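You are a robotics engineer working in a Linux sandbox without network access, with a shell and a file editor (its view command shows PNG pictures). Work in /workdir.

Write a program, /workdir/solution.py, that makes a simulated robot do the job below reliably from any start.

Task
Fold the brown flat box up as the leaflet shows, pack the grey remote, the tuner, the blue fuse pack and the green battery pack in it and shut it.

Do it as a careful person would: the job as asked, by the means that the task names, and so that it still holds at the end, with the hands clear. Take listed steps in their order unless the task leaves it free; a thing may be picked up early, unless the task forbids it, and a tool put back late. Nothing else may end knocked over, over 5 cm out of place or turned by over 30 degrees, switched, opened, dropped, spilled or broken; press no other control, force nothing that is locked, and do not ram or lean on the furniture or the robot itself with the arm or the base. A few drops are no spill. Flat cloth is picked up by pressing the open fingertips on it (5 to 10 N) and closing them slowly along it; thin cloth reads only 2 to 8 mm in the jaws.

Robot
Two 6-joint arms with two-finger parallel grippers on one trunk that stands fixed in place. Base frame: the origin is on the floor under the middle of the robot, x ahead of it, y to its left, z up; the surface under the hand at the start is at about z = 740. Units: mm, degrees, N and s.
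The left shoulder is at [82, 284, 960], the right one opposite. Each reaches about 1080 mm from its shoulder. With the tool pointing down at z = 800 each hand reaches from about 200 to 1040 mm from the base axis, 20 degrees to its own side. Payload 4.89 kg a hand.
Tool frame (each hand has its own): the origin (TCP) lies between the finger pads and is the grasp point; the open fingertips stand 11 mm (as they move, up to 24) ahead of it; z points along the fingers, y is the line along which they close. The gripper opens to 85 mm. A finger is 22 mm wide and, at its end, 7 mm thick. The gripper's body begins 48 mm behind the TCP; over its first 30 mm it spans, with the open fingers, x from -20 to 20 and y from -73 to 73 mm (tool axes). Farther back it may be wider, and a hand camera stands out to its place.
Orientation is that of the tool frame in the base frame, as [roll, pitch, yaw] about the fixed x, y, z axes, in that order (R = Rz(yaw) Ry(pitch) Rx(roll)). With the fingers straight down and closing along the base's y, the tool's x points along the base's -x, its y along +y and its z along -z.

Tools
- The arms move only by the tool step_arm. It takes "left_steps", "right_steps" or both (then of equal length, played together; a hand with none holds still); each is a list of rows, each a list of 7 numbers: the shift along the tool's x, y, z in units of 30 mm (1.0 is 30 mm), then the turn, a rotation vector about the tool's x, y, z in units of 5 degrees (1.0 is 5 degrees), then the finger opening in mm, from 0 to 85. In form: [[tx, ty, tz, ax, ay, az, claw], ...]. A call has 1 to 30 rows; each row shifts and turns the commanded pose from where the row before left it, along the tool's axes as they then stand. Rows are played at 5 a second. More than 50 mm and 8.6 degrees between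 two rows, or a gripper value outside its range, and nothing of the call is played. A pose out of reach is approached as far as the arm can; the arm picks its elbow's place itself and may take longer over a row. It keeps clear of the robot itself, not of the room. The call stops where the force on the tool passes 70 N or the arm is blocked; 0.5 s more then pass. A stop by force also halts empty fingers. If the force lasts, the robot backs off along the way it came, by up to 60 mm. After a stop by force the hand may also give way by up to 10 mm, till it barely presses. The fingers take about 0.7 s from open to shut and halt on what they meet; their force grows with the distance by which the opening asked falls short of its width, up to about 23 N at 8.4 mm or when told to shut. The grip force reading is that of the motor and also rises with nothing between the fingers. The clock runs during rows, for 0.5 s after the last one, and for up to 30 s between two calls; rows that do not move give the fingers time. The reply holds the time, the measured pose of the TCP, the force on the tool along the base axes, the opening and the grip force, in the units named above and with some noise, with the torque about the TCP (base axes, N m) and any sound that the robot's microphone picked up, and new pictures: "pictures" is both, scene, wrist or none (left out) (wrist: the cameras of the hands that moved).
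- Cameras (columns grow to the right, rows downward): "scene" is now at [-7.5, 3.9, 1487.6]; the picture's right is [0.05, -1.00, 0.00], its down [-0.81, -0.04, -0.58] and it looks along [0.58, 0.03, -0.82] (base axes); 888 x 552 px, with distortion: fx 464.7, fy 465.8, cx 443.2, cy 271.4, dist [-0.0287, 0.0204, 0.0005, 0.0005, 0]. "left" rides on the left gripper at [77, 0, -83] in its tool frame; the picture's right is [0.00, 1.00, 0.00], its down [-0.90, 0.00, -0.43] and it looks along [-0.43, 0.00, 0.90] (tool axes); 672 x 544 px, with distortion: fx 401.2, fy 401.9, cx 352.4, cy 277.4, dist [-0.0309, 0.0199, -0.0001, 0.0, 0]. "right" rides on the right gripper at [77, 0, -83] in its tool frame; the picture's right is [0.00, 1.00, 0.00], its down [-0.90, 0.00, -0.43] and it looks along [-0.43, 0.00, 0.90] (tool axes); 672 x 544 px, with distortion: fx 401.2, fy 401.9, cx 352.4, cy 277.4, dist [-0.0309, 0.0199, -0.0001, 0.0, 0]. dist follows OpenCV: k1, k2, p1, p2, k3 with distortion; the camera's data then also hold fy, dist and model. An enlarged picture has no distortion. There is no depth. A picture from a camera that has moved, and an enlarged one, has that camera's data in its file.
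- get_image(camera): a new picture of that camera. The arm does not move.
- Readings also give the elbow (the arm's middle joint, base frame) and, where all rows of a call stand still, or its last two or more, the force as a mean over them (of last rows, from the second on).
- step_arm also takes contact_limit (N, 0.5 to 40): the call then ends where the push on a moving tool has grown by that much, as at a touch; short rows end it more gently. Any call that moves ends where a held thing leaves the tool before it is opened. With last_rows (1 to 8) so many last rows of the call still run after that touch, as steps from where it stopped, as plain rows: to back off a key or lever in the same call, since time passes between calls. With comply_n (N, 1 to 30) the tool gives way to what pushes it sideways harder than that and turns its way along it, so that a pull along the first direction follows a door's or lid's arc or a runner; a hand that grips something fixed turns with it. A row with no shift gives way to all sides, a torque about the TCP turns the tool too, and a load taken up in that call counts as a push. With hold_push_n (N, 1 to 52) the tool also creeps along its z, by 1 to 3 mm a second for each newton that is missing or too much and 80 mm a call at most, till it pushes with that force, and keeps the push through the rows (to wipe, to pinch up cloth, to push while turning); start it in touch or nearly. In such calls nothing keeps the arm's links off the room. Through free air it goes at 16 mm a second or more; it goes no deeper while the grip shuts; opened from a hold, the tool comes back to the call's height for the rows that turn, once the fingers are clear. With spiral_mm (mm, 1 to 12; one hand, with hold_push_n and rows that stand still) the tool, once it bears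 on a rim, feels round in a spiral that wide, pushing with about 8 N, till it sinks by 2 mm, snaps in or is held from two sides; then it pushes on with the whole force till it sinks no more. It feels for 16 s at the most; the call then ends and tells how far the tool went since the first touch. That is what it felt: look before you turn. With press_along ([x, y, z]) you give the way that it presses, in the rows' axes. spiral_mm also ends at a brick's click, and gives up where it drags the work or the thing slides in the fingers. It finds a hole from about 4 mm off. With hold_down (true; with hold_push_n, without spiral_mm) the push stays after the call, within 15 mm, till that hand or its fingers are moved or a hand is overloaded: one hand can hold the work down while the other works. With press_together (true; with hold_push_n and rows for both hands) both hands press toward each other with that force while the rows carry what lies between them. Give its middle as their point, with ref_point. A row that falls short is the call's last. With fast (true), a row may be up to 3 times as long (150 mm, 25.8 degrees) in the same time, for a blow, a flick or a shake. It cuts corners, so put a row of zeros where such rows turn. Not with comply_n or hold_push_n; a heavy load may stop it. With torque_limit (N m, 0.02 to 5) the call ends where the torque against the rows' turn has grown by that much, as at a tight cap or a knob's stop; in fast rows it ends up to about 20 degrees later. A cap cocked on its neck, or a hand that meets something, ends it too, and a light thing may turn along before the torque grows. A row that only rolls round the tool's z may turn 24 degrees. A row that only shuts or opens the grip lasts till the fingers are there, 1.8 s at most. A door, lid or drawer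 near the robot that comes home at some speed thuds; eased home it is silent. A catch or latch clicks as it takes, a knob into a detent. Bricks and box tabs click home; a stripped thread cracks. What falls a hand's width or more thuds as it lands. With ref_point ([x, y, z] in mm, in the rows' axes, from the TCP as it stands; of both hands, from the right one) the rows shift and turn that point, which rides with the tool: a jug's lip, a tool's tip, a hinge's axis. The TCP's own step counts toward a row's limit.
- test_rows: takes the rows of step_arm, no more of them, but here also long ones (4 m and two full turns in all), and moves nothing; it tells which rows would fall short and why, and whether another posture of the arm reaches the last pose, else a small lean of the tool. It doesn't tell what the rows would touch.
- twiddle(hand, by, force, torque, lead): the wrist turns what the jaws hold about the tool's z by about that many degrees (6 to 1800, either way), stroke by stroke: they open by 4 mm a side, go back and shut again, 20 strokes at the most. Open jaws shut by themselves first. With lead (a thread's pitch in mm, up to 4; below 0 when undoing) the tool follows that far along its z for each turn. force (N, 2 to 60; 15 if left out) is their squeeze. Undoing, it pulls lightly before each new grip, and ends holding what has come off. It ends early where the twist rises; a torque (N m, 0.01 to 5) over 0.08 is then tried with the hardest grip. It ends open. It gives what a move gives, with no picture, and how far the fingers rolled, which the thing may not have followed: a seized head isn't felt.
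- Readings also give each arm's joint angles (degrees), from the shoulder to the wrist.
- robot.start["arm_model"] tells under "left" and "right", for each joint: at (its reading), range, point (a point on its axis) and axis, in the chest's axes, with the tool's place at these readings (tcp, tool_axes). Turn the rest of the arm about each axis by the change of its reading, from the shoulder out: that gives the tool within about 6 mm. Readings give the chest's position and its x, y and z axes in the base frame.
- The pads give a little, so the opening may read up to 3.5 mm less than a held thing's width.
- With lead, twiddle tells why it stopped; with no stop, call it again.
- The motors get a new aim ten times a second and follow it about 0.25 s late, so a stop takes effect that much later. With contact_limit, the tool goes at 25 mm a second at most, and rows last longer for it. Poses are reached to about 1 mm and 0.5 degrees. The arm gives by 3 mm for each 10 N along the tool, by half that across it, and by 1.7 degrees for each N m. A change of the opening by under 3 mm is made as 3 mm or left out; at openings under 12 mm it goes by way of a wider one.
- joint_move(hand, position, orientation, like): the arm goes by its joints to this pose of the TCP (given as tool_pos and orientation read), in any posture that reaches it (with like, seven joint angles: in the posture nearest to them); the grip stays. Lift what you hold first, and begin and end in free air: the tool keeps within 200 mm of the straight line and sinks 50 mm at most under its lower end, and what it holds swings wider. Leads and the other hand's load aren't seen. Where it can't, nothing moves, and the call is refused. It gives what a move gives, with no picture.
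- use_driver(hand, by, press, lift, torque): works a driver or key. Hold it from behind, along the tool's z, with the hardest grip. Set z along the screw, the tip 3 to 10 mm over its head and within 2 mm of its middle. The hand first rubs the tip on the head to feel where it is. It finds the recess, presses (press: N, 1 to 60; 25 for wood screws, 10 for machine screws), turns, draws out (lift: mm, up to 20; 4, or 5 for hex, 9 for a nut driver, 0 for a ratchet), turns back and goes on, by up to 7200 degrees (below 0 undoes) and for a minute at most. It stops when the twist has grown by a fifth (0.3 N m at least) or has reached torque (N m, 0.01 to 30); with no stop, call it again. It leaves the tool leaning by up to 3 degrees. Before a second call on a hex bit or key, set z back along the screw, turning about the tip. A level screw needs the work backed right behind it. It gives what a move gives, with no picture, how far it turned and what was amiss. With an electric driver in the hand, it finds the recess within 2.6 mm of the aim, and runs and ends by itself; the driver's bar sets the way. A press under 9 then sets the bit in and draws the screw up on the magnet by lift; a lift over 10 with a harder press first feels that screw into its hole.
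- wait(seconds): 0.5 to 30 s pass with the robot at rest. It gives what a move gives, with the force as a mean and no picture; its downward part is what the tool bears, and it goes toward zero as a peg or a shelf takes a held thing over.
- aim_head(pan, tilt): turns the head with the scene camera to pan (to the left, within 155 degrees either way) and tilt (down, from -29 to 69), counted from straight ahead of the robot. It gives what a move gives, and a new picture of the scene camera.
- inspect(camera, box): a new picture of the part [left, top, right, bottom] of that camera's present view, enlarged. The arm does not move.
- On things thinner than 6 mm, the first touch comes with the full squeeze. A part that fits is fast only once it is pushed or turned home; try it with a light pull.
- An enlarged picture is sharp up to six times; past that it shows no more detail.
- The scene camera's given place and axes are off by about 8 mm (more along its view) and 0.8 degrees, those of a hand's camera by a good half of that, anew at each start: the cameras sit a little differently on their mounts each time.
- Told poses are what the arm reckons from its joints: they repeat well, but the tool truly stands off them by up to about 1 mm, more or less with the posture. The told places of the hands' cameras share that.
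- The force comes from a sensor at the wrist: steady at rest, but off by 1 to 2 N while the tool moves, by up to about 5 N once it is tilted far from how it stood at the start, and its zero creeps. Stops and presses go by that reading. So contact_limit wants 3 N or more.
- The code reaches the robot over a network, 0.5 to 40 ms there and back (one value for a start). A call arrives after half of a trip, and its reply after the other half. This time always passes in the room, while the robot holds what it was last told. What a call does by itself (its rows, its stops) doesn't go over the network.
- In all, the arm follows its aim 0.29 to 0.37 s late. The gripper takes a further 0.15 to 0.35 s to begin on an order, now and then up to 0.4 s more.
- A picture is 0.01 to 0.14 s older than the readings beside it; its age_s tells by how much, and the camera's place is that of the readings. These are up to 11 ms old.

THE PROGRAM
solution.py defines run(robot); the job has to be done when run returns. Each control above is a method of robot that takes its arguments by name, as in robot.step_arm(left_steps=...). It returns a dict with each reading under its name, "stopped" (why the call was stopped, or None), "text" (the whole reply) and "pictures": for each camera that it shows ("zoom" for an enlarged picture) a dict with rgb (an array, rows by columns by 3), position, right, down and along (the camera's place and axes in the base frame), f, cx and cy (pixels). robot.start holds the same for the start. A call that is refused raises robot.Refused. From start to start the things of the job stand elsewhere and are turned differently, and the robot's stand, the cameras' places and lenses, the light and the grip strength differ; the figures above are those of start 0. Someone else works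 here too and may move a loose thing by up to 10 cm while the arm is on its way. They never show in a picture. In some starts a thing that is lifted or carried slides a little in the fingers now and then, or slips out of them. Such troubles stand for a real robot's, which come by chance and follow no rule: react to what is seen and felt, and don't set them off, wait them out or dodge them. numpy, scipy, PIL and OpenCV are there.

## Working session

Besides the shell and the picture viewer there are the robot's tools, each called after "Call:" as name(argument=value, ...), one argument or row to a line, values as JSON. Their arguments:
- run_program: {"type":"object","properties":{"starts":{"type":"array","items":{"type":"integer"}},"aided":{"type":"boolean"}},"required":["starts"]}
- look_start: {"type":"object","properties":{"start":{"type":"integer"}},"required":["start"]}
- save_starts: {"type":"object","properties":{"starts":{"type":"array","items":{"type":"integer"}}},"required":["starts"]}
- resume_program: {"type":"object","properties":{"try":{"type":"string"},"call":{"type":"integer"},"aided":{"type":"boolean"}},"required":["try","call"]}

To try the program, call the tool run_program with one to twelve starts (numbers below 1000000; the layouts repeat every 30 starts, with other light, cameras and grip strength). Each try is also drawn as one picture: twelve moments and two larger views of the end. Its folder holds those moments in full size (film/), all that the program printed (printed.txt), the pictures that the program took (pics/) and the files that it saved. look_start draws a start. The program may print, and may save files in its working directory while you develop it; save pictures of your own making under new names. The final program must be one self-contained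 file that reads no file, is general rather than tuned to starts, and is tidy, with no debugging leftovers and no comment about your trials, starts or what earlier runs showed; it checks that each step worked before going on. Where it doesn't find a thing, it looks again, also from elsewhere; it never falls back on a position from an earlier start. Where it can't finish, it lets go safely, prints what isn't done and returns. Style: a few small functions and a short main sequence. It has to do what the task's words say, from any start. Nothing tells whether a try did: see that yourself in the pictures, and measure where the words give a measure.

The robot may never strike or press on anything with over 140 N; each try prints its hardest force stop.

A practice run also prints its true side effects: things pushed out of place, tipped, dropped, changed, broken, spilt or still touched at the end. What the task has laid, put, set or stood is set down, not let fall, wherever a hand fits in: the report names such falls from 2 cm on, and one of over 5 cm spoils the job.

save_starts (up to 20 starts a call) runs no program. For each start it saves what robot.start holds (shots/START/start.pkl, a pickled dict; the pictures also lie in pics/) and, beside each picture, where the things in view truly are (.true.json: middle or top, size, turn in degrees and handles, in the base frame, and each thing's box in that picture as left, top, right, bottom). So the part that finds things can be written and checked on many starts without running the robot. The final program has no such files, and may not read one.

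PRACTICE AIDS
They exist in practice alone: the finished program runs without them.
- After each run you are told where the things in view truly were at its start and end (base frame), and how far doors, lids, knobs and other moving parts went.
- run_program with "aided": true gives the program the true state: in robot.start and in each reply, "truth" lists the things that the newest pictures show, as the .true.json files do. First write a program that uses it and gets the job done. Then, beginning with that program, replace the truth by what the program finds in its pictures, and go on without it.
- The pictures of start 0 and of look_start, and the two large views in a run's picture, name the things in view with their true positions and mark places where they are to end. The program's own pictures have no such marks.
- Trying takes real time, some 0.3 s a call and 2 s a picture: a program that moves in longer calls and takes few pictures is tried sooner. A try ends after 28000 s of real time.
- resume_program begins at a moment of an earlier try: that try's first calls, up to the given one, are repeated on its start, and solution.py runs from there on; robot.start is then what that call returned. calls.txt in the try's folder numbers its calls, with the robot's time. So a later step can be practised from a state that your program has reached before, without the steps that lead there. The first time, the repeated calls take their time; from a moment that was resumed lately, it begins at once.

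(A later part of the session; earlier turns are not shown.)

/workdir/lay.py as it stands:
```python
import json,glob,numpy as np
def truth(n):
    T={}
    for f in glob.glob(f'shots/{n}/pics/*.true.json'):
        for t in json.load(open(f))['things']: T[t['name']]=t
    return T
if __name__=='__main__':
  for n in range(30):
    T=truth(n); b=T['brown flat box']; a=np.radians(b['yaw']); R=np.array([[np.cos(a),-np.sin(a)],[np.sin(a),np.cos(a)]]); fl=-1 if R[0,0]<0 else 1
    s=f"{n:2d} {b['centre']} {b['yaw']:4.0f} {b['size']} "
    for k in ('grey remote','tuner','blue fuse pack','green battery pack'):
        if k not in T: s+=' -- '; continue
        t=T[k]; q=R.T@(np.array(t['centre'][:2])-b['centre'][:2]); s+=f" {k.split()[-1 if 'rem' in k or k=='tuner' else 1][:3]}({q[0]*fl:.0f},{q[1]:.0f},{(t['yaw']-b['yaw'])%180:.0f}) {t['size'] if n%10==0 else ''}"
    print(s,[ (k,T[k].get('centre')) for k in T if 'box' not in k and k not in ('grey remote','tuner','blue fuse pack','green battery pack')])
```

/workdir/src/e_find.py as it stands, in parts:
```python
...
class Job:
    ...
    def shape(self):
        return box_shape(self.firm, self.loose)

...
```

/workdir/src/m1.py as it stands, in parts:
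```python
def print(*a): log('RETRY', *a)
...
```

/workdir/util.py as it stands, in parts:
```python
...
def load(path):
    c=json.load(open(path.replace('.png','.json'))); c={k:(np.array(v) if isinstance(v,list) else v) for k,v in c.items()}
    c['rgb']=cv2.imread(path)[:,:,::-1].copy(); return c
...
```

Call:
run_program(
  starts=[101,137,173,209,245,281,317,353],
)

```text
start 101: the program ran to its end; ended at 659 s after 384 calls; force stops 0; side effects: none; picture: runs/053_start101/film.png
truly, at the start (base frame, mm): brown flat box middle [699.0, 107.0, 741.0], turned 151.0 degrees; grey remote middle [630.0, -419.0, 749.0], turned 0.0 degrees; brown flat box inside top [698.0, 106.0, 743.0], turned 151.0 degrees; tuner middle [783.0, -364.0, 748.0], turned -29.0 degrees; blue fuse pack middle [952.0, 263.0, 751.0], turned 36.0 degrees; green battery pack middle [579.0, 347.0, 749.0], turned 46.0 degrees; brown flat box right side middle [589.0, 169.0, 741.0], turned to 0.0 degrees (shut 90.0, open 0.0); brown flat box right back ear middle [535.0, 73.0, 741.0], turned to 0.0 degrees (shut 90.0, open 0.0); brown flat box right front ear middle [645.0, 267.0, 741.0], turned to -0.0 degrees (shut 90.0, open 0.0); brown flat box lid flap middle [543.0, -169.0, 741.0], turned to 0.0 degrees (shut 90.0, open 0.0); brown flat box back wall middle [644.0, 11.0, 741.0], turned to -0.0 degrees (shut 90.0, open 0.0); brown flat box right lid wing middle [490.0, -27.0, 741.0], turned to 0.0 degrees (shut 90.0, open 0.0); brown flat box front wall middle [753.0, 204.0, 741.0], turned to -0.0 degrees (shut 90.0, open 0.0); brown flat box wall top middle [767.0, 228.0, 741.0], turned to -0.0 degrees (shut 90.0, open 0.0); brown flat box left lid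 wing middle [691.0, -141.0, 741.0], turned to 0.0 degrees (shut 90.0, open 0.0); brown flat box lid middle [592.0, -81.0, 741.0], turned to 0.0 degrees (shut 90.0, open 0.0)
truly, at the end (base frame, mm): brown flat box middle [703.0, 111.0, 741.0], turned 153.0 degrees; grey remote middle [744.0, 84.0, 752.0], turned -26.0 degrees; brown flat box inside top [702.0, 110.0, 743.0], turned 153.0 degrees; tuner middle [691.0, 152.0, 751.0], turned -116.0 degrees; blue fuse pack middle [1025.0, 217.0, 751.0], turned 35.0 degrees; green battery pack middle [579.0, 347.0, 749.0], turned 46.0 degrees; brown flat box lid flap middle [565.0, -163.0, 775.0], turned to 52.4 degrees (shut 90.0, open 0.0); brown flat box right side middle [612.0, 157.0, 766.0], turned to 89.3 degrees (shut 90.0, open 0.0); brown flat box wall top middle [741.0, 186.0, 790.0], turned to 89.5 degrees (shut 90.0, open 0.0); brown flat box front wall middle [742.0, 189.0, 766.0], turned to 89.4 degrees (shut 90.0, open 0.0); brown flat box inner wall middle [739.0, 183.0, 766.0], turned to 89.6 degrees (shut 90.0, open 0.0); brown flat box left lid wing middle [691.0, -126.0, 771.0], turned to 93.5 degrees (shut 90.0, open 0.0); brown flat box right back ear middle [600.0, 73.0, 766.0], turned to 95.5 degrees (shut 90.0, open 0.0); brown flat box lid middle [606.0, -81.0, 752.0], turned to -0.7 degrees (shut 90.0, open 0.0); brown flat box right lid wing middle [520.0, -40.0, 771.0], turned to 94.5 degrees (shut 90.0, open 0.0)
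truly, parts that move: brown flat box right side turns from 90 (shut) to 0 (open) degrees: 0 at the start, 0 to 154.5 on the way, 89.3 at the end; brown flat box right back ear turns from 90 (shut) to 0 (open) degrees: 0 at the start, -58.4 to 170.2 on the way, 95.5 at the end; brown flat box right front ear turns from 90 (shut) to 0 (open) degrees: -0 at the start, -58.5 to 147.1 on the way, 89.6 at the end; brown flat box lid flap turns from 90 (shut) to 0 (open) degrees: 0 at the start, 0 to 100.1 on the way, 52.4 at the end; brown flat box back wall turns from 90 (shut) to 0 (open) degrees: -0 at the start, -1.5 to 88.1 on the way, 5.1 at the end; brown flat box right lid wing turns from 90 (shut) to 0 (open) degrees: 0 at the start, 0 to 166.4 on the way, 94.5 at the end; brown flat box front wall turns from 90 (shut) to 0 (open) degrees: -0 at the start, -0 to 92.1 on the way, 89.4 at the end; brown flat box wall top turns from 90 (shut) to 0 (open) degrees: -0 at the start, -0 to 91.2 on the way, 89.5 at the end
Trying again: a pose is out of reach.
Trying again: a pose is out of reach.
Stopped: a pose is out of reach. Not done: pack the blue fuse pack, pack the green battery pack, shut the box.

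start 137: the program ran to its end; ended at 726 s after 419 calls; force stops 0; side effects: none; picture: runs/053_start137/film.png
truly, at the start (base frame, mm): brown flat box middle [561.0, -176.0, 741.0], turned 7.0 degrees; grey remote middle [530.0, -456.0, 749.0], turned -33.0 degrees; brown flat box inside top [561.0, -174.0, 743.0], turned 7.0 degrees; tuner middle [800.0, -323.0, 748.0], turned -82.0 degrees; blue fuse pack middle [741.0, 324.0, 751.0], turned 166.0 degrees; green battery pack middle [527.0, 290.0, 749.0], turned -126.0 degrees; brown flat box inner wall middle [583.0, -339.0, 741.0], turned to -0.0 degrees (shut 90.0, open 0.0); brown flat box wall top middle [579.0, -313.0, 741.0], turned to -0.0 degrees (shut 90.0, open 0.0); brown flat box front wall middle [576.0, -286.0, 741.0], turned to -0.0 degrees (shut 90.0, open 0.0); brown flat box right front ear middle [700.0, -271.0, 741.0], turned to -0.0 degrees (shut 90.0, open 0.0); brown flat box left front ear middle [451.0, -304.0, 741.0], turned to -0.0 degrees (shut 90.0, open 0.0); brown flat box lid flap middle [520.0, 139.0, 741.0], turned to 0.0 degrees (shut 90.0, open 0.0); brown flat box lid middle [533.0, 39.0, 741.0], turned to 0.0 degrees (shut 90.0, open 0.0); brown flat box right lid wing middle [647.0, 57.0, 741.0], turned to 0.0 degrees (shut 90.0, open 0.0); brown flat box left lid wing middle [418.0, 27.0, 741.0], turned to 0.0 degrees (shut 90.0, open 0.0); brown flat box right side middle [686.0, -159.0, 741.0], turned to 0.0 degrees (shut 90.0, open 0.0)
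truly, at the end (base frame, mm): brown flat box middle [563.0, -185.0, 741.0], turned 7.0 degrees; grey remote middle [612.0, -169.0, 752.0], turned 5.0 degrees; brown flat box inside top [563.0, -183.0, 743.0], turned 7.0 degrees; tuner middle [539.0, -219.0, 751.0], turned -84.0 degrees; blue fuse pack middle [503.0, -151.0, 754.0], turned 95.0 degrees; green battery pack middle [555.0, -145.0, 752.0], turned 96.0 degrees; brown flat box wall top middle [573.0, -268.0, 789.0], turned to 91.2 degrees (shut 90.0, open 0.0); brown flat box front wall middle [573.0, -271.0, 766.0], turned to 89.4 degrees (shut 90.0, open 0.0); brown flat box lid flap middle [572.0, -260.0, 768.0], turned to 86.5 degrees (shut 90.0, open 0.0); brown flat box inner wall middle [572.0, -264.0, 766.0], turned to 87.9 degrees (shut 90.0, open 0.0); brown flat box left front ear middle [501.0, -276.0, 766.0], turned to 89.6 degrees (shut 90.0, open 0.0); brown flat box lid middle [562.0, -178.0, 789.0], turned to 93.1 degrees (shut 90.0, open 0.0); brown flat box right lid wing middle [657.0, -170.0, 770.0], turned to 95.6 degrees (shut 90.0, open 0.0); brown flat box left lid wing middle [466.0, -192.0, 770.0], turned to 89.5 degrees (shut 90.0, open 0.0); brown flat box left side middle [462.0, -197.0, 766.0], turned to 89.5 degrees (shut 90.0, open 0.0); brown flat box right side middle [664.0, -173.0, 766.0], turned to 89.5 degrees (shut 90.0, open 0.0)
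truly, parts that move: brown flat box inner wall turns from 90 (shut) to 0 (open) degrees: -0 at the start, -0 to 123.5 on the way, 87.9 at the end; brown flat box wall top turns from 90 (shut) to 0 (open) degrees: -0 at the start, -0 to 92.7 on the way, 91.2 at the end; brown flat box front wall turns from 90 (shut) to 0 (open) degrees: -0 at the start, -0.1 to 91.8 on the way, 89.4 at the end; brown flat box right front ear turns from 90 (shut) to 0 (open) degrees: -0 at the start, -39.8 to 146.5 on the way, 89.6 at the end; brown flat box left front ear turns from 90 (shut) to 0 (open) degrees: -0 at the start, -60.6 to 146.6 on the way, 89.6 at the end; brown flat box lid flap turns from 90 (shut) to 0 (open) degrees: 0 at the start, 0 to 103 on the way, 86.5 at the end; brown flat box lid turns from 90 (shut) to 0 (open) degrees: 0 at the start, -1.9 to 93.1 on the way, 93.1 at the end; brown flat box right lid wing turns from 90 (shut) to 0 (open) degrees: 0 at the start, 0 to 170.1 on the way, 95.6 at the end
The box is folded, packed and shut.

start 173: the program ran to its end; ended at 709 s after 428 calls; force stops 0; side effects: none; picture: runs/053_start173/film.png
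truly, at the start (base frame, mm): brown flat box middle [616.0, -153.0, 741.0], turned -7.0 degrees; grey remote middle [571.0, -422.0, 749.0], turned 76.0 degrees; brown flat box inside top [617.0, -152.0, 743.0], turned -7.0 degrees; tuner middle [832.0, -361.0, 748.0], turned -53.0 degrees; blue fuse pack middle [546.0, 240.0, 751.0], turned 54.0 degrees; green battery pack middle [629.0, 363.0, 749.0], turned 179.0 degrees; brown flat box lid middle [642.0, 61.0, 741.0], turned to 0.0 degrees (shut 90.0, open 0.0); brown flat box lid flap middle [654.0, 162.0, 741.0], turned to 0.0 degrees (shut 90.0, open 0.0); brown flat box left lid wing middle [528.0, 78.0, 741.0], turned to 0.0 degrees (shut 90.0, open 0.0); brown flat box back wall middle [630.0, -43.0, 741.0], turned to -0.0 degrees (shut 90.0, open 0.0); brown flat box right lid wing middle [757.0, 51.0, 741.0], turned to 0.0 degrees (shut 90.0, open 0.0); brown flat box left back ear middle [505.0, -29.0, 741.0], turned to 0.0 degrees (shut 90.0, open 0.0); brown flat box inner wall middle [597.0, -317.0, 741.0], turned to -0.0 degrees (shut 90.0, open 0.0); brown flat box wall top middle [600.0, -291.0, 741.0], turned to -0.0 degrees (shut 90.0, open 0.0); brown flat box right back ear middle [754.0, -59.0, 741.0], turned to 0.0 degrees (shut 90.0, open 0.0); brown flat box front wall middle [603.0, -263.0, 741.0], turned to -0.0 degrees (shut 90.0, open 0.0)
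truly, at the end (base frame, mm): brown flat box middle [614.0, -165.0, 741.0], turned -8.0 degrees; grey remote middle [665.0, -162.0, 752.0], turned 172.0 degrees; brown flat box inside top [614.0, -163.0, 743.0], turned -8.0 degrees; tuner middle [585.0, -191.0, 751.0], turned -98.0 degrees; blue fuse pack middle [564.0, -116.0, 754.0], turned -100.0 degrees; green battery pack middle [615.0, -123.0, 752.0], turned 81.0 degrees; brown flat box wall top middle [602.0, -247.0, 789.0], turned to 91.7 degrees (shut 90.0, open 0.0); brown flat box front wall middle [601.0, -251.0, 766.0], turned to 89.4 degrees (shut 90.0, open 0.0); brown flat box lid flap middle [603.0, -239.0, 769.0], turned to 86.6 degrees (shut 90.0, open 0.0); brown flat box inner wall middle [602.0, -244.0, 766.0], turned to 87.5 degrees (shut 90.0, open 0.0); brown flat box left front ear middle [530.0, -237.0, 766.0], turned to 89.6 degrees (shut 90.0, open 0.0); brown flat box right front ear middle [674.0, -258.0, 766.0], turned to 89.6 degrees (shut 90.0, open 0.0); brown flat box lid middle [615.0, -158.0, 789.0], turned to 93.0 degrees (shut 90.0, open 0.0); brown flat box left lid wing middle [518.0, -147.0, 770.0], turned to 89.6 degrees (shut 90.0, open 0.0); brown flat box left side middle [513.0, -150.0, 766.0], turned to 89.5 degrees (shut 90.0, open 0.0); brown flat box right lid wing middle [709.0, -174.0, 770.0], turned to 94.1 degrees (shut 90.0, open 0.0)
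truly, parts that move: brown flat box lid turns from 90 (shut) to 0 (open) degrees: 0 at the start, -1.9 to 93 on the way, 93 at the end; brown flat box lid flap turns from 90 (shut) to 0 (open) degrees: 0 at the start, 0 to 104.7 on the way, 86.6 at the end; brown flat box left lid wing turns from 90 (shut) to 0 (open) degrees: 0 at the start, 0 to 169.6 on the way, 89.6 at the end; brown flat box back wall turns from 90 (shut) to 0 (open) degrees: -0 at the start, -1.4 to 90.7 on the way, 87.4 at the end; brown flat box right lid wing turns from 90 (shut) to 0 (open) degrees: 0 at the start, 0 to 167.9 on the way, 94.1 at the end; brown flat box left back ear turns from 90 (shut) to 0 (open) degrees: 0 at the start, -55 to 172 on the way, 89.4 at the end; brown flat box inner wall turns from 90 (shut) to 0 (open) degrees: -0 at the start, -0 to 126.3 on the way, 87.5 at the end; brown flat box wall top turns from 90 (shut) to 0 (open) degrees: -0 at the start, -0 to 93.1 on the way, 91.7 at the end
The box is folded, packed and shut.

start 209: the program ran to its end; ended at 713 s after 425 calls; force stops 0; side effects: none; picture: runs/053_start209/film.png
truly, at the start (base frame, mm): brown flat box middle [575.0, 186.0, 741.0], turned 173.0 degrees; grey remote middle [506.0, -333.0, 749.0], turned 71.0 degrees; brown flat box inside top [575.0, 184.0, 743.0], turned 173.0 degrees; tuner middle [629.0, -284.0, 748.0], turned 144.0 degrees; blue fuse pack middle [806.0, 391.0, 751.0], turned 175.0 degrees; green battery pack middle [583.0, 510.0, 749.0], turned -5.0 degrees; brown flat box lid flap middle [538.0, -129.0, 741.0], turned to 0.0 degrees (shut 90.0, open 0.0); brown flat box lid middle [550.0, -29.0, 741.0], turned to 0.0 degrees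 (shut 90.0, open 0.0); brown flat box inner wall middle [594.0, 350.0, 741.0], turned to -0.0 degrees (shut 90.0, open 0.0); brown flat box left lid wing middle [664.0, -46.0, 741.0], turned to 0.0 degrees (shut 90.0, open 0.0); brown flat box right lid wing middle [434.0, -19.0, 741.0], turned to 0.0 degrees (shut 90.0, open 0.0); brown flat box wall top middle [591.0, 323.0, 741.0], turned to -0.0 degrees (shut 90.0, open 0.0); brown flat box front wall middle [588.0, 296.0, 741.0], turned to -0.0 degrees (shut 90.0, open 0.0); brown flat box back wall middle [562.0, 76.0, 741.0], turned to -0.0 degrees (shut 90.0, open 0.0); brown flat box right front ear middle [463.0, 312.0, 741.0], turned to -0.0 degrees (shut 90.0, open 0.0); brown flat box left front ear middle [713.0, 283.0, 741.0], turned to -0.0 degrees (shut 90.0, open 0.0)
truly, at the end (base frame, mm): brown flat box middle [564.0, 193.0, 741.0], turned 174.0 degrees; grey remote middle [614.0, 181.0, 752.0], turned 176.0 degrees; brown flat box inside top [564.0, 192.0, 743.0], turned 174.0 degrees; tuner middle [526.0, 226.0, 751.0], turned 85.0 degrees; blue fuse pack middle [505.0, 158.0, 754.0], turned 84.0 degrees; green battery pack middle [557.0, 152.0, 752.0], turned -95.0 degrees; brown flat box wall top middle [573.0, 276.0, 790.0], turned to 89.5 degrees (shut 90.0, open 0.0); brown flat box front wall middle [573.0, 280.0, 766.0], turned to 89.4 degrees (shut 90.0, open 0.0); brown flat box lid flap middle [572.0, 268.0, 768.0], turned to 86.4 degrees (shut 90.0, open 0.0); brown flat box inner wall middle [572.0, 273.0, 766.0], turned to 89.7 degrees (shut 90.0, open 0.0); brown flat box lid middle [564.0, 186.0, 789.0], turned to 93.2 degrees (shut 90.0, open 0.0); brown flat box left lid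 wing middle [660.0, 179.0, 770.0], turned to 92.9 degrees (shut 90.0, open 0.0); brown flat box right lid wing middle [467.0, 199.0, 770.0], turned to 89.5 degrees (shut 90.0, open 0.0); brown flat box left side middle [666.0, 183.0, 766.0], turned to 89.3 degrees (shut 90.0, open 0.0); brown flat box right side middle [463.0, 203.0, 766.0], turned to 89.3 degrees (shut 90.0, open 0.0); brown flat box back wall middle [556.0, 106.0, 766.0], turned to 87.4 degrees (shut 90.0, open 0.0)
truly, parts that move: brown flat box lid flap turns from 90 (shut) to 0 (open) degrees: 0 at the start, 0 to 102.9 on the way, 86.4 at the end; brown flat box lid turns from 90 (shut) to 0 (open) degrees: 0 at the start, -2 to 93.2 on the way, 93.2 at the end; brown flat box inner wall turns from 90 (shut) to 0 (open) degrees: -0 at the start, -0 to 126.2 on the way, 89.7 at the end; brown flat box left lid wing turns from 90 (shut) to 0 (open) degrees: 0 at the start, 0 to 166.1 on the way, 92.9 at the end; brown flat box right lid wing turns from 90 (shut) to 0 (open) degrees: 0 at the start, 0 to 167.4 on the way, 89.5 at the end; brown flat box wall top turns from 90 (shut) to 0 (open) degrees: -0 at the start, -0 to 91.1 on the way, 89.5 at the end; brown flat box front wall turns from 90 (shut) to 0 (open) degrees: -0 at the start, -0 to 92.3 on the way, 89.4 at the end; brown flat box back wall turns from 90 (shut) to 0 (open) degrees: -0 at the start, -1.5 to 90.7 on the way, 87.4 at the end
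The box is folded, packed and shut.

start 245: the program ran to its end; ended at 710 s after 421 calls; force stops 0; side effects: none; picture: runs/053_start245/film.png
truly, at the start (base frame, mm): brown flat box middle [553.0, 32.0, 741.0], turned 19.0 degrees; grey remote middle [530.0, -319.0, 749.0], turned 26.0 degrees; brown flat box inside top [553.0, 34.0, 743.0], turned 19.0 degrees; tuner middle [733.0, -256.0, 748.0], turned 162.0 degrees; blue fuse pack middle [611.0, 402.0, 751.0], turned 58.0 degrees; green battery pack middle [490.0, 430.0, 749.0], turned -19.0 degrees; brown flat box right lid wing middle [591.0, 277.0, 741.0], turned to 0.0 degrees (shut 90.0, open 0.0); brown flat box right back ear middle [636.0, 177.0, 741.0], turned to 0.0 degrees (shut 90.0, open 0.0); brown flat box lid middle [483.0, 237.0, 741.0], turned to -0.0 degrees (shut 90.0, open 0.0); brown flat box back wall middle [517.0, 137.0, 741.0], turned to -0.0 degrees (shut 90.0, open 0.0); brown flat box lid flap middle [450.0, 332.0, 741.0], turned to 0.0 degrees (shut 90.0, open 0.0); brown flat box right side middle [672.0, 73.0, 741.0], turned to 0.0 degrees (shut 90.0, open 0.0); brown flat box left lid wing middle [372.0, 202.0, 741.0], turned to 0.0 degrees (shut 90.0, open 0.0); brown flat box inner wall middle [607.0, -124.0, 741.0], turned to -0.0 degrees (shut 90.0, open 0.0); brown flat box left front ear middle [471.0, -115.0, 741.0], turned to -0.0 degrees (shut 90.0, open 0.0); brown flat box wall top middle [598.0, -98.0, 741.0], turned to -0.0 degrees (shut 90.0, open 0.0)
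truly, at the end (base frame, mm): brown flat box middle [560.0, 21.0, 741.0], turned 17.0 degrees; grey remote middle [606.0, 45.0, 752.0], turned 16.0 degrees; brown flat box inside top [560.0, 23.0, 743.0], turned 17.0 degrees; tuner middle [533.0, -20.0, 751.0], turned 106.0 degrees; blue fuse pack middle [495.0, 44.0, 754.0], turned 105.0 degrees; green battery pack middle [545.0, 60.0, 752.0], turned -73.0 degrees; brown flat box right back ear middle [608.0, 123.0, 766.0], turned to 89.4 degrees (shut 90.0, open 0.0); brown flat box back wall middle [535.0, 105.0, 766.0], turned to 87.4 degrees (shut 90.0, open 0.0); brown flat box wall top middle [585.0, -59.0, 790.0], turned to 90.0 degrees (shut 90.0, open 0.0); brown flat box left front ear middle [515.0, -80.0, 766.0], turned to 89.6 degrees (shut 90.0, open 0.0); brown flat box front wall middle [586.0, -62.0, 766.0], turned to 89.4 degrees (shut 90.0, open 0.0); brown flat box left back ear middle [465.0, 79.0, 766.0], turned to 89.4 degrees (shut 90.0, open 0.0); brown flat box inner wall middle [584.0, -55.0, 766.0], turned to 89.1 degrees (shut 90.0, open 0.0); brown flat box lid flap middle [582.0, -51.0, 769.0], turned to 86.8 degrees (shut 90.0, open 0.0); brown flat box lid middle [558.0, 28.0, 789.0], turned to 92.8 degrees (shut 90.0, open 0.0); brown flat box right lid wing middle [651.0, 53.0, 771.0], turned to 93.1 degrees (shut 90.0, open 0.0)
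truly, parts that move: brown flat box right lid wing turns from 90 (shut) to 0 (open) degrees: 0 at the start, 0 to 166 on the way, 93.1 at the end; brown flat box right back ear turns from 90 (shut) to 0 (open) degrees: 0 at the start, -41.5 to 171.1 on the way, 89.4 at the end; brown flat box lid turns from 90 (shut) to 0 (open) degrees: -0 at the start, -1.8 to 92.8 on the way, 92.8 at the end; brown flat box back wall turns from 90 (shut) to 0 (open) degrees: -0 at the start, -1.7 to 90.7 on the way, 87.4 at the end; brown flat box lid flap turns from 90 (shut) to 0 (open) degrees: 0 at the start, 0 to 103 on the way, 86.8 at the end; brown flat box right side turns from 90 (shut) to 0 (open) degrees: 0 at the start, 0 to 149.9 on the way, 89.3 at the end; brown flat box left lid wing turns from 90 (shut) to 0 (open) degrees: 0 at the start, -0.1 to 166.6 on the way, 89.5 at the end; brown flat box inner wall turns from 90 (shut) to 0 (open) degrees: -0 at the start, -0 to 125 on the way, 89.1 at the end
The box is folded, packed and shut.

start 281: the program ran to its end; ended at 774 s after 442 calls; force stops 0; side effects: none; picture: runs/053_start281/film.png
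truly, at the start (base frame, mm): brown flat box middle [699.0, 107.0, 741.0], turned 151.0 degrees; grey remote middle [630.0, -419.0, 749.0], turned 0.0 degrees; brown flat box inside top [698.0, 106.0, 743.0], turned 151.0 degrees; tuner middle [783.0, -364.0, 748.0], turned -29.0 degrees; blue fuse pack middle [952.0, 263.0, 751.0], turned 36.0 degrees; green battery pack middle [579.0, 347.0, 749.0], turned 46.0 degrees; brown flat box right front ear middle [645.0, 267.0, 741.0], turned to -0.0 degrees (shut 90.0, open 0.0); brown flat box right side middle [589.0, 169.0, 741.0], turned to 0.0 degrees (shut 90.0, open 0.0); brown flat box lid flap middle [543.0, -169.0, 741.0], turned to 0.0 degrees (shut 90.0, open 0.0); brown flat box left lid wing middle [691.0, -141.0, 741.0], turned to 0.0 degrees (shut 90.0, open 0.0); brown flat box lid middle [592.0, -81.0, 741.0], turned to 0.0 degrees (shut 90.0, open 0.0); brown flat box front wall middle [753.0, 204.0, 741.0], turned to -0.0 degrees (shut 90.0, open 0.0); brown flat box wall top middle [767.0, 228.0, 741.0], turned to -0.0 degrees (shut 90.0, open 0.0); brown flat box right back ear middle [535.0, 73.0, 741.0], turned to 0.0 degrees (shut 90.0, open 0.0); brown flat box inner wall middle [780.0, 251.0, 741.0], turned to -0.0 degrees (shut 90.0, open 0.0); brown flat box left back ear middle [754.0, -50.0, 741.0], turned to 0.0 degrees (shut 90.0, open 0.0)
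truly, at the end (base frame, mm): brown flat box middle [702.0, 115.0, 741.0], turned 152.0 degrees; grey remote middle [742.0, 86.0, 752.0], turned -26.0 degrees; brown flat box inside top [701.0, 114.0, 743.0], turned 152.0 degrees; tuner middle [689.0, 155.0, 751.0], turned -117.0 degrees; blue fuse pack middle [632.0, 104.0, 754.0], turned -118.0 degrees; green battery pack middle [678.0, 80.0, 752.0], turned -116.0 degrees; brown flat box right lid wing middle [614.0, 157.0, 771.0], turned to 89.9 degrees (shut 90.0, open 0.0); brown flat box right side middle [612.0, 162.0, 766.0], turned to 89.5 degrees (shut 90.0, open 0.0); brown flat box wall top middle [740.0, 189.0, 789.0], turned to 91.7 degrees (shut 90.0, open 0.0); brown flat box lid flap middle [737.0, 182.0, 769.0], turned to 86.8 degrees (shut 90.0, open 0.0); brown flat box front wall middle [742.0, 192.0, 766.0], turned to 89.4 degrees (shut 90.0, open 0.0); brown flat box inner wall middle [739.0, 186.0, 766.0], turned to 87.4 degrees (shut 90.0, open 0.0); brown flat box lid middle [698.0, 109.0, 789.0], turned to 92.8 degrees (shut 90.0, open 0.0); brown flat box right back ear middle [597.0, 76.0, 766.0], turned to 89.4 degrees (shut 90.0, open 0.0); brown flat box back wall middle [661.0, 37.0, 766.0], turned to 87.4 degrees (shut 90.0, open 0.0)
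truly, parts that move: brown flat box right front ear turns from 90 (shut) to 0 (open) degrees: -0 at the start, -49.3 to 149.7 on the way, 89.6 at the end; brown flat box right side turns from 90 (shut) to 0 (open) degrees: 0 at the start, 0 to 151.9 on the way, 89.5 at the end; brown flat box lid flap turns from 90 (shut) to 0 (open) degrees: 0 at the start, 0 to 102.8 on the way, 86.8 at the end; brown flat box left lid wing turns from 90 (shut) to 0 (open) degrees: 0 at the start, 0 to 167.3 on the way, 94.7 at the end; brown flat box lid turns from 90 (shut) to 0 (open) degrees: 0 at the start, -1.8 to 92.8 on the way, 92.8 at the end; brown flat box front wall turns from 90 (shut) to 0 (open) degrees: -0 at the start, -0 to 92 on the way, 89.4 at the end; brown flat box wall top turns from 90 (shut) to 0 (open) degrees: -0 at the start, -0 to 93.2 on the way, 91.7 at the end; brown flat box right back ear turns from 90 (shut) to 0 (open) degrees: 0 at the start, -49.2 to 172 on the way, 89.4 at the end
The box is folded, packed and shut.

start 317: the program ran to its end; ended at 727 s after 438 calls; force stops 0; side effects: none; picture: runs/053_start317/film.png
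truly, at the start (base frame, mm): brown flat box middle [561.0, -176.0, 741.0], turned 7.0 degrees; grey remote middle [530.0, -456.0, 749.0], turned -33.0 degrees; brown flat box inside top [561.0, -174.0, 743.0], turned 7.0 degrees; tuner middle [800.0, -323.0, 748.0], turned -82.0 degrees; blue fuse pack middle [741.0, 324.0, 751.0], turned 166.0 degrees; green battery pack middle [527.0, 290.0, 749.0], turned -126.0 degrees; brown flat box inner wall middle [583.0, -339.0, 741.0], turned to -0.0 degrees (shut 90.0, open 0.0); brown flat box wall top middle [579.0, -313.0, 741.0], turned to -0.0 degrees (shut 90.0, open 0.0); brown flat box front wall middle [576.0, -286.0, 741.0], turned to -0.0 degrees (shut 90.0, open 0.0); brown flat box lid flap middle [520.0, 139.0, 741.0], turned to 0.0 degrees (shut 90.0, open 0.0); brown flat box right front ear middle [700.0, -271.0, 741.0], turned to -0.0 degrees (shut 90.0, open 0.0); brown flat box lid middle [533.0, 39.0, 741.0], turned to 0.0 degrees (shut 90.0, open 0.0); brown flat box right lid wing middle [647.0, 57.0, 741.0], turned to 0.0 degrees (shut 90.0, open 0.0); brown flat box left front ear middle [451.0, -304.0, 741.0], turned to -0.0 degrees (shut 90.0, open 0.0); brown flat box right side middle [686.0, -159.0, 741.0], turned to 0.0 degrees (shut 90.0, open 0.0); brown flat box left lid wing middle [418.0, 27.0, 741.0], turned to 0.0 degrees (shut 90.0, open 0.0)
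truly, at the end (base frame, mm): brown flat box middle [562.0, -186.0, 741.0], turned 6.0 degrees; grey remote middle [611.0, -170.0, 752.0], turned 4.0 degrees; brown flat box inside top [562.0, -185.0, 743.0], turned 6.0 degrees; tuner middle [539.0, -220.0, 751.0], turned -85.0 degrees; blue fuse pack middle [502.0, -151.0, 754.0], turned 94.0 degrees; green battery pack middle [554.0, -150.0, 752.0], turned -85.0 degrees; brown flat box wall top middle [571.0, -269.0, 790.0], turned to 90.1 degrees (shut 90.0, open 0.0); brown flat box front wall middle [571.0, -273.0, 766.0], turned to 89.4 degrees (shut 90.0, open 0.0); brown flat box lid flap middle [570.0, -261.0, 768.0], turned to 86.5 degrees (shut 90.0, open 0.0); brown flat box inner wall middle [570.0, -266.0, 766.0], turned to 89.0 degrees (shut 90.0, open 0.0); brown flat box right front ear middle [643.0, -262.0, 766.0], turned to 89.6 degrees (shut 90.0, open 0.0); brown flat box left front ear middle [499.0, -277.0, 766.0], turned to 89.6 degrees (shut 90.0, open 0.0); brown flat box lid middle [562.0, -179.0, 789.0], turned to 93.1 degrees (shut 90.0, open 0.0); brown flat box right lid wing middle [657.0, -173.0, 770.0], turned to 94.2 degrees (shut 90.0, open 0.0); brown flat box left lid wing middle [465.0, -192.0, 770.0], turned to 89.5 degrees (shut 90.0, open 0.0); brown flat box right side middle [664.0, -176.0, 766.0], turned to 89.3 degrees (shut 90.0, open 0.0)
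truly, parts that move: brown flat box inner wall turns from 90 (shut) to 0 (open) degrees: -0 at the start, -0 to 125.6 on the way, 89 at the end; brown flat box wall top turns from 90 (shut) to 0 (open) degrees: -0 at the start, -0 to 91.7 on the way, 90.1 at the end; brown flat box front wall turns from 90 (shut) to 0 (open) degrees: -0 at the start, -0 to 91.9 on the way, 89.4 at the end; brown flat box lid flap turns from 90 (shut) to 0 (open) degrees: 0 at the start, 0 to 102.3 on the way, 86.5 at the end; brown flat box right front ear turns from 90 (shut) to 0 (open) degrees: -0 at the start, -45.8 to 144.5 on the way, 89.6 at the end; brown flat box lid turns from 90 (shut) to 0 (open) degrees: 0 at the start, -1.9 to 93.1 on the way, 93.1 at the end; brown flat box right lid wing turns from 90 (shut) to 0 (open) degrees: 0 at the start, 0 to 168.8 on the way, 94.2 at the end; brown flat box left front ear turns from 90 (shut) to 0 (open) degrees: -0 at the start, -52.9 to 149.4 on the way, 89.6 at the end
The box is folded, packed and shut.

start 353: the program ran to its end; ended at 740 s after 437 calls; force stops 0; side effects: none; picture: runs/053_start353/film.png
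truly, at the start (base frame, mm): brown flat box middle [616.0, -153.0, 741.0], turned -7.0 degrees; grey remote middle [571.0, -422.0, 749.0], turned 76.0 degrees; brown flat box inside top [617.0, -152.0, 743.0], turned -7.0 degrees; tuner middle [832.0, -361.0, 748.0], turned -53.0 degrees; blue fuse pack middle [546.0, 240.0, 751.0], turned 54.0 degrees; green battery pack middle [629.0, 363.0, 749.0], turned 179.0 degrees; brown flat box right front ear middle [728.0, -280.0, 741.0], turned to -0.0 degrees (shut 90.0, open 0.0); brown flat box inner wall middle [597.0, -317.0, 741.0], turned to -0.0 degrees (shut 90.0, open 0.0); brown flat box wall top middle [600.0, -291.0, 741.0], turned to -0.0 degrees (shut 90.0, open 0.0); brown flat box front wall middle [603.0, -263.0, 741.0], turned to -0.0 degrees (shut 90.0, open 0.0); brown flat box left lid wing middle [528.0, 78.0, 741.0], turned to 0.0 degrees (shut 90.0, open 0.0); brown flat box right side middle [741.0, -168.0, 741.0], turned to 0.0 degrees (shut 90.0, open 0.0); brown flat box lid flap middle [654.0, 162.0, 741.0], turned to 0.0 degrees (shut 90.0, open 0.0); brown flat box lid middle [642.0, 61.0, 741.0], turned to 0.0 degrees (shut 90.0, open 0.0); brown flat box left front ear middle [478.0, -250.0, 741.0], turned to -0.0 degrees (shut 90.0, open 0.0); brown flat box left back ear middle [505.0, -29.0, 741.0], turned to 0.0 degrees (shut 90.0, open 0.0)
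truly, at the end (base frame, mm): brown flat box middle [615.0, -166.0, 741.0], turned -8.0 degrees; grey remote middle [666.0, -166.0, 752.0], turned 171.0 degrees; brown flat box inside top [616.0, -164.0, 743.0], turned -8.0 degrees; tuner middle [577.0, -193.0, 751.0], turned -98.0 degrees; blue fuse pack middle [566.0, -117.0, 754.0], turned -99.0 degrees; green battery pack middle [617.0, -125.0, 752.0], turned 82.0 degrees; brown flat box wall top middle [604.0, -249.0, 790.0], turned to 90.2 degrees (shut 90.0, open 0.0); brown flat box front wall middle [603.0, -252.0, 766.0], turned to 89.4 degrees (shut 90.0, open 0.0); brown flat box lid flap middle [605.0, -240.0, 768.0], turned to 86.5 degrees (shut 90.0, open 0.0); brown flat box inner wall middle [604.0, -245.0, 766.0], turned to 89.0 degrees (shut 90.0, open 0.0); brown flat box left front ear middle [532.0, -238.0, 766.0], turned to 89.6 degrees (shut 90.0, open 0.0); brown flat box right front ear middle [676.0, -259.0, 766.0], turned to 89.6 degrees (shut 90.0, open 0.0); brown flat box lid middle [616.0, -159.0, 789.0], turned to 93.1 degrees (shut 90.0, open 0.0); brown flat box left lid wing middle [520.0, -148.0, 770.0], turned to 89.4 degrees (shut 90.0, open 0.0); brown flat box left side middle [515.0, -152.0, 766.0], turned to 89.3 degrees (shut 90.0, open 0.0); brown flat box right lid wing middle [711.0, -175.0, 770.0], turned to 92.6 degrees (shut 90.0, open 0.0)
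truly, parts that move: brown flat box right front ear turns from 90 (shut) to 0 (open) degrees: -0 at the start, -35.9 to 146.1 on the way, 89.6 at the end; brown flat box inner wall turns from 90 (shut) to 0 (open) degrees: -0 at the start, -0 to 126.4 on the way, 89 at the end; brown flat box wall top turns from 90 (shut) to 0 (open) degrees: -0 at the start, -0.2 to 91.8 on the way, 90.2 at the end; brown flat box front wall turns from 90 (shut) to 0 (open) degrees: -0 at the start, -0.1 to 92 on the way, 89.4 at the end; brown flat box left lid wing turns from 90 (shut) to 0 (open) degrees: 0 at the start, 0 to 166.1 on the way, 89.4 at the end; brown flat box right side turns from 90 (shut) to 0 (open) degrees: 0 at the start, 0 to 148.5 on the way, 89.3 at the end; brown flat box lid flap turns from 90 (shut) to 0 (open) degrees: 0 at the start, 0 to 101.5 on the way, 86.5 at the end; brown flat box lid turns from 90 (shut) to 0 (open) degrees: 0 at the start, -1.8 to 93.1 on the way, 93.1 at the end
The box is folded, packed and shut.
```

```bash
cd /workdir && cat t_reach.py | head -40; python3 - <<'E'
import json,glob,numpy as np
S={'left':(60,420),'right':(60,-420)}
rows=[]
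for n in range(30):
    f=glob.glob(f'/workdir/shots/{n}/pics/*.true.json')
    T={}
    for g in f:
        for t in json.load(open(g))['things']: T[t['name']]=t
    for k in ('grey remote','tuner','blue fuse pack','green battery pack'):
        if k in T:
            c=np.array(T[k]['centre'][:2]); d=min(np.linalg.norm(c-s) for s in S.values()); rows.append((round(d),n,k,c.tolist()))
rows.sort(); print(len(rows)); [print(r) for r in rows[:6]+rows[-12:]]
E
tail -45 runs/053_start101/calls.txt | tr '\n' ';' | cut -c1-1200; ls runs/053_start101/pics | tail -24 | grep png | tr '\n' ' '
```

```text
import pickle,sys
exec(''.join(open(f'src/{k}.py').read() for k in ('a_head','b_model','c_vision','d_arms','e_find','f_fold','h_shut')))
from lay import truth
np.set_printoptions(precision=0,suppress=True,linewidth=200)
note=angles=lambda *a,**k: None
REC=[]; stage=['']
class Fake(Arms):
    def __init__(s): s.aims={h:(vec(500,y,900),tool_axes(*UPRIGHT),0) for h,y in zip(HANDS,(200,-200))}; s.clicks=0; s.n=0
    def pose(s,h): return s.aims[h][:2]
    def gap(s,h): return 12
    def force(s,h): return s.f
    f=vec(0,0,0)
    def tare(s): pass
    def wait(s,t): pass
    def press(s,h,f): pass
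    def push(s,h,way,n,step=3): s.f=-way*n; return True
    def grip(s,h,o,settle=1): s.clicks+=1
    def move_both(s,paths,**k):
        for h,p in paths.items():
            for w in p: REC.append((stage[0],h,w)); s.aims[h]=w
B0=Frame(500,0,0); job=Job(Fake(),B0,None); job.locate=lambda: True; job.confirm=lambda a: None; job.card_seen=lambda *a: 0
for f,*a in ((fold_side,1),(fold_side,-1),(fold_back_ears,),(fold_front_ears,),(raise_front,),(roll_front,),(lock_front,),(square_back_ears,),(crease_back,),(fold_wing,1),(fold_wing,-1),(fold_flap,),(raise_lid,),(lower_lid,),(tuck_flap,)):
    stage[0]=f.__name__+''.join(map(str,a)); f(job,*a)
NAME=np.array([s+':'+('F' if h=='right' else 'L') for s,h,w in REC]); ISF=np.array([h=='right' for s,h,w in REC])
P=np.array([B0.local(w[0]) for s,h,w in REC]); Z=np.array([w[1][:,2] for s,h,w in REC])
def slack_pts(p,z,side):
    W=p-242*z-np.stack([60+0*side,420*side,960+0*side],1)
    rad=np.sqrt(W[:,0]**2+W[:,1]**2-134**2); th=np.arctan2(W[:,1],W[:,0])+side*np.arctan2(134,rad)
    e=np.stack([np.cos(th),np.sin(th),0*th],1); zr=(z*e).sum(1); n=np.hypot(zr,z[:,2])
    ar,az=-z[:,2]/n,zr/n
    return 817-np.hypot(rad-100*ar,W[:,2]-100*az)
def slack(box):
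    side=np.where(ISF==(box.front_hand=='right'),-1,1)
    return slack_pts(box.at(P),box.way(Z),side)
if __name__=='__main__':
  for n in range(30):
    b=truth(n)['brown flat box']; s=slack(Frame(*b['centre'][:2],b['yaw']))
    print(n,b['centre'][:2],b['yaw'],{k:int(s[NAME==k].min()) for k in dict.fromkeys(NAME.tolist()) if s[NAME==k].min()<15})
120
(388, 24, 'blue fuse pack', [439.0, 336.0])
(400, 0, 'grey remote', [445.0, -311.0])
(416, 19, 'green battery pack', [465.0, 514.0])
(420, 9, 'tuner', [426.0, -215.0])
(424, 24, 'green battery pack', [484.0, 415.0])
(425, 27, 'blue fuse pack', [474.0, 518.0])
(778, 26, 'green battery pack', [830.0, 306.0])
(793, 21, 'green battery pack', [843.0, 293.0])
(797, 4, 'tuner', [827.0, -205.0])
(803, 3, 'blue fuse pack', [861.0, 360.0])
(805, 4, 'green battery pack', [865.0, 396.0])
(806, 16, 'grey remote', [855.0, -290.0])
(827, 13, 'grey remote', [865.0, -232.0])
(830, 15, 'grey remote', [866.0, -223.0])
(843, 3, 'tuner', [887.0, -254.0])
(852, 6, 'tuner', [912.0, -394.0])
(891, 16, 'blue fuse pack', [951.0, 406.0])
(906, 11, 'blue fuse pack', [952.0, 263.0])
340 589.5 s step_arm;341 589.5 s get_image;342 590.8 s step_arm;343 593.7 s step_arm;344 595.8 s step_arm;345 596.9 s step_arm;346 603.0 s step_arm;347 603.0 s inspect;348 604.3 s step_arm;349 608.1 s step_arm;350 609.6 s step_arm;351 611.1 s step_arm;352 612.8 s step_arm;353 612.8 s get_image;354 614.4 s step_arm;355 617.5 s step_arm;356 617.5 s inspect;357 617.7 s inspect;358 621.5 s step_arm;359 621.5 s get_image;360 622.9 s step_arm;361 625.8 s step_arm;362 627.5 s step_arm;363 629.2 s step_arm;364 630.7 s step_arm;365 632.3 s step_arm;366 635.6 s step_arm;367 635.6 s get_image;368 636.5 s step_arm;369 637.6 s step_arm;370 640.5 s step_arm;371 641.6 s step_arm;372 642.5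 s step_arm;373 642.5 s inspect;374 642.7 s inspect;375 646.0 s step_arm;376 647.3 s step_arm;377 650.0 s step_arm;378 651.1 s step_arm;379 652.0 s step_arm;380 652.0 s inspect;381 652.3 s inspect;382 655.6 s step_arm;383 656.7 s step_arm;384 659.4 s step_arm;
384_zoom.png 386_right.png 392_zoom.png 399_right.png 402_zoom.png 403_zoom.png 405_left.png 413_left.png 420_zoom.png 421_zoom.png 427_zoom.png 428_zoom.png 
```

View /workdir/runs/053_start101/film.png

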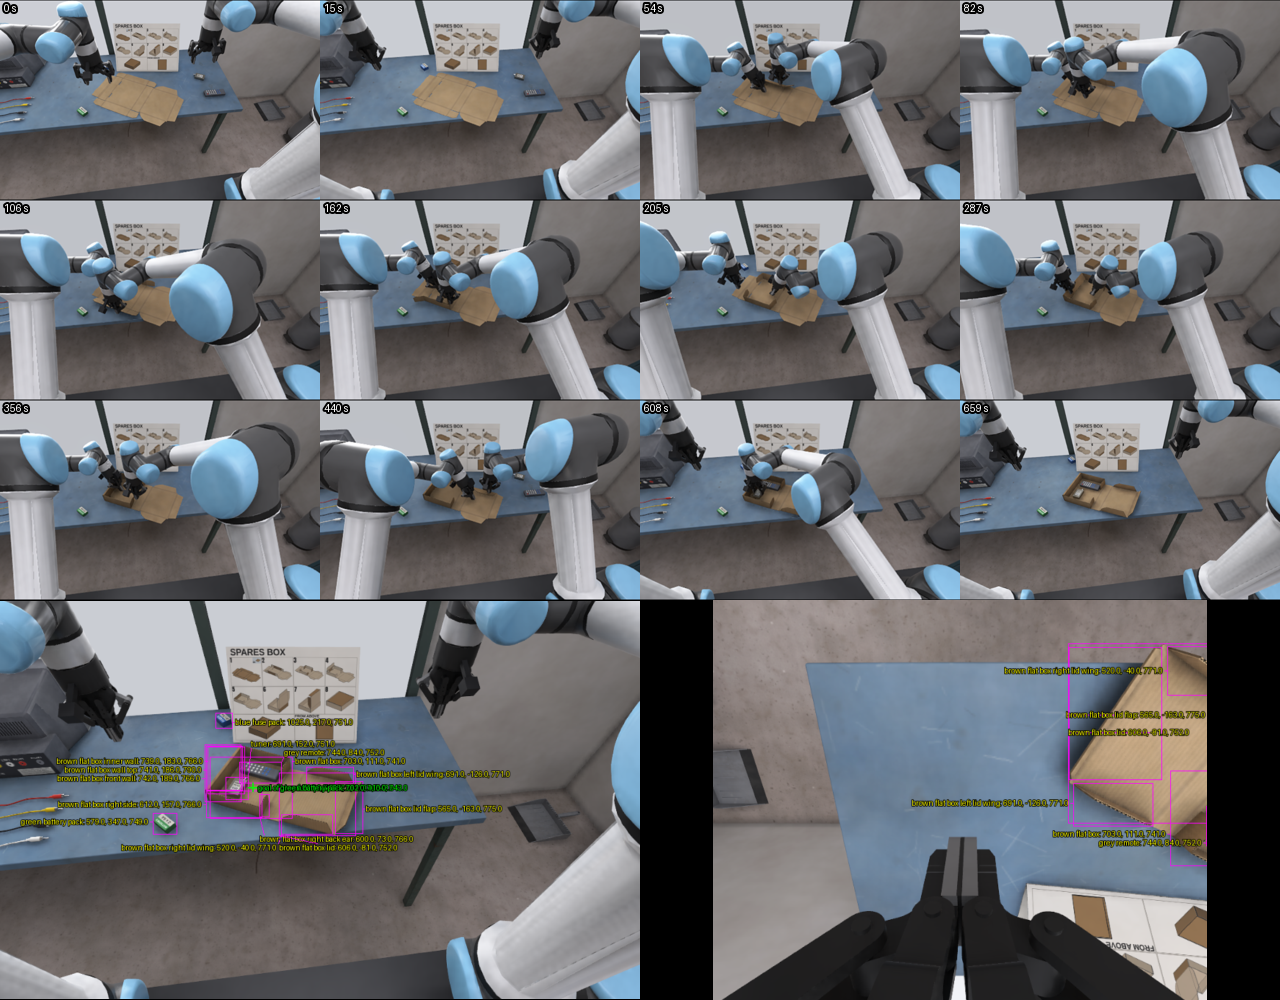

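```bash
cd /workdir && python3 -c "
import cv2,numpy as np
d='runs/053_start101/pics/'
a=[cv2.imread(d+f) for f in ('405_left.png','413_left.png')]
z=cv2.imread(d+'421_zoom.png'); z=cv2.resize(z,(1344,int(z.shape[0]*1344/z.shape[1])))
cv2.imwrite('/tmp/v.png',np.vstack([np.hstack(a),z[:420]]))"; cat lay.py | head -20
```

```text
import json,glob,numpy as np
def truth(n):
    T={}
    for f in glob.glob(f'shots/{n}/pics/*.true.json'):
        for t in json.load(open(f))['things']: T[t['name']]=t
    return T
if __name__=='__main__':
  for n in range(30):
    T=truth(n); b=T['brown flat box']; a=np.radians(b['yaw']); R=np.array([[np.cos(a),-np.sin(a)],[np.sin(a),np.cos(a)]]); fl=-1 if R[0,0]<0 else 1
    s=f"{n:2d} {b['centre']} {b['yaw']:4.0f} {b['size']} "
    for k in ('grey remote','tuner','blue fuse pack','green battery pack'):
        if k not in T: s+=' -- '; continue
        t=T[k]; q=R.T@(np.array(t['centre'][:2])-b['centre'][:2]); s+=f" {k.split()[-1 if 'rem' in k or k=='tuner' else 1][:3]}({q[0]*fl:.0f},{q[1]:.0f},{(t['yaw']-b['yaw'])%180:.0f}) {t['size'] if n%10==0 else ''}"
    print(s,[ (k,T[k].get('centre')) for k in T if 'box' not in k and k not in ('grey remote','tuner','blue fuse pack','green battery pack')])
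```

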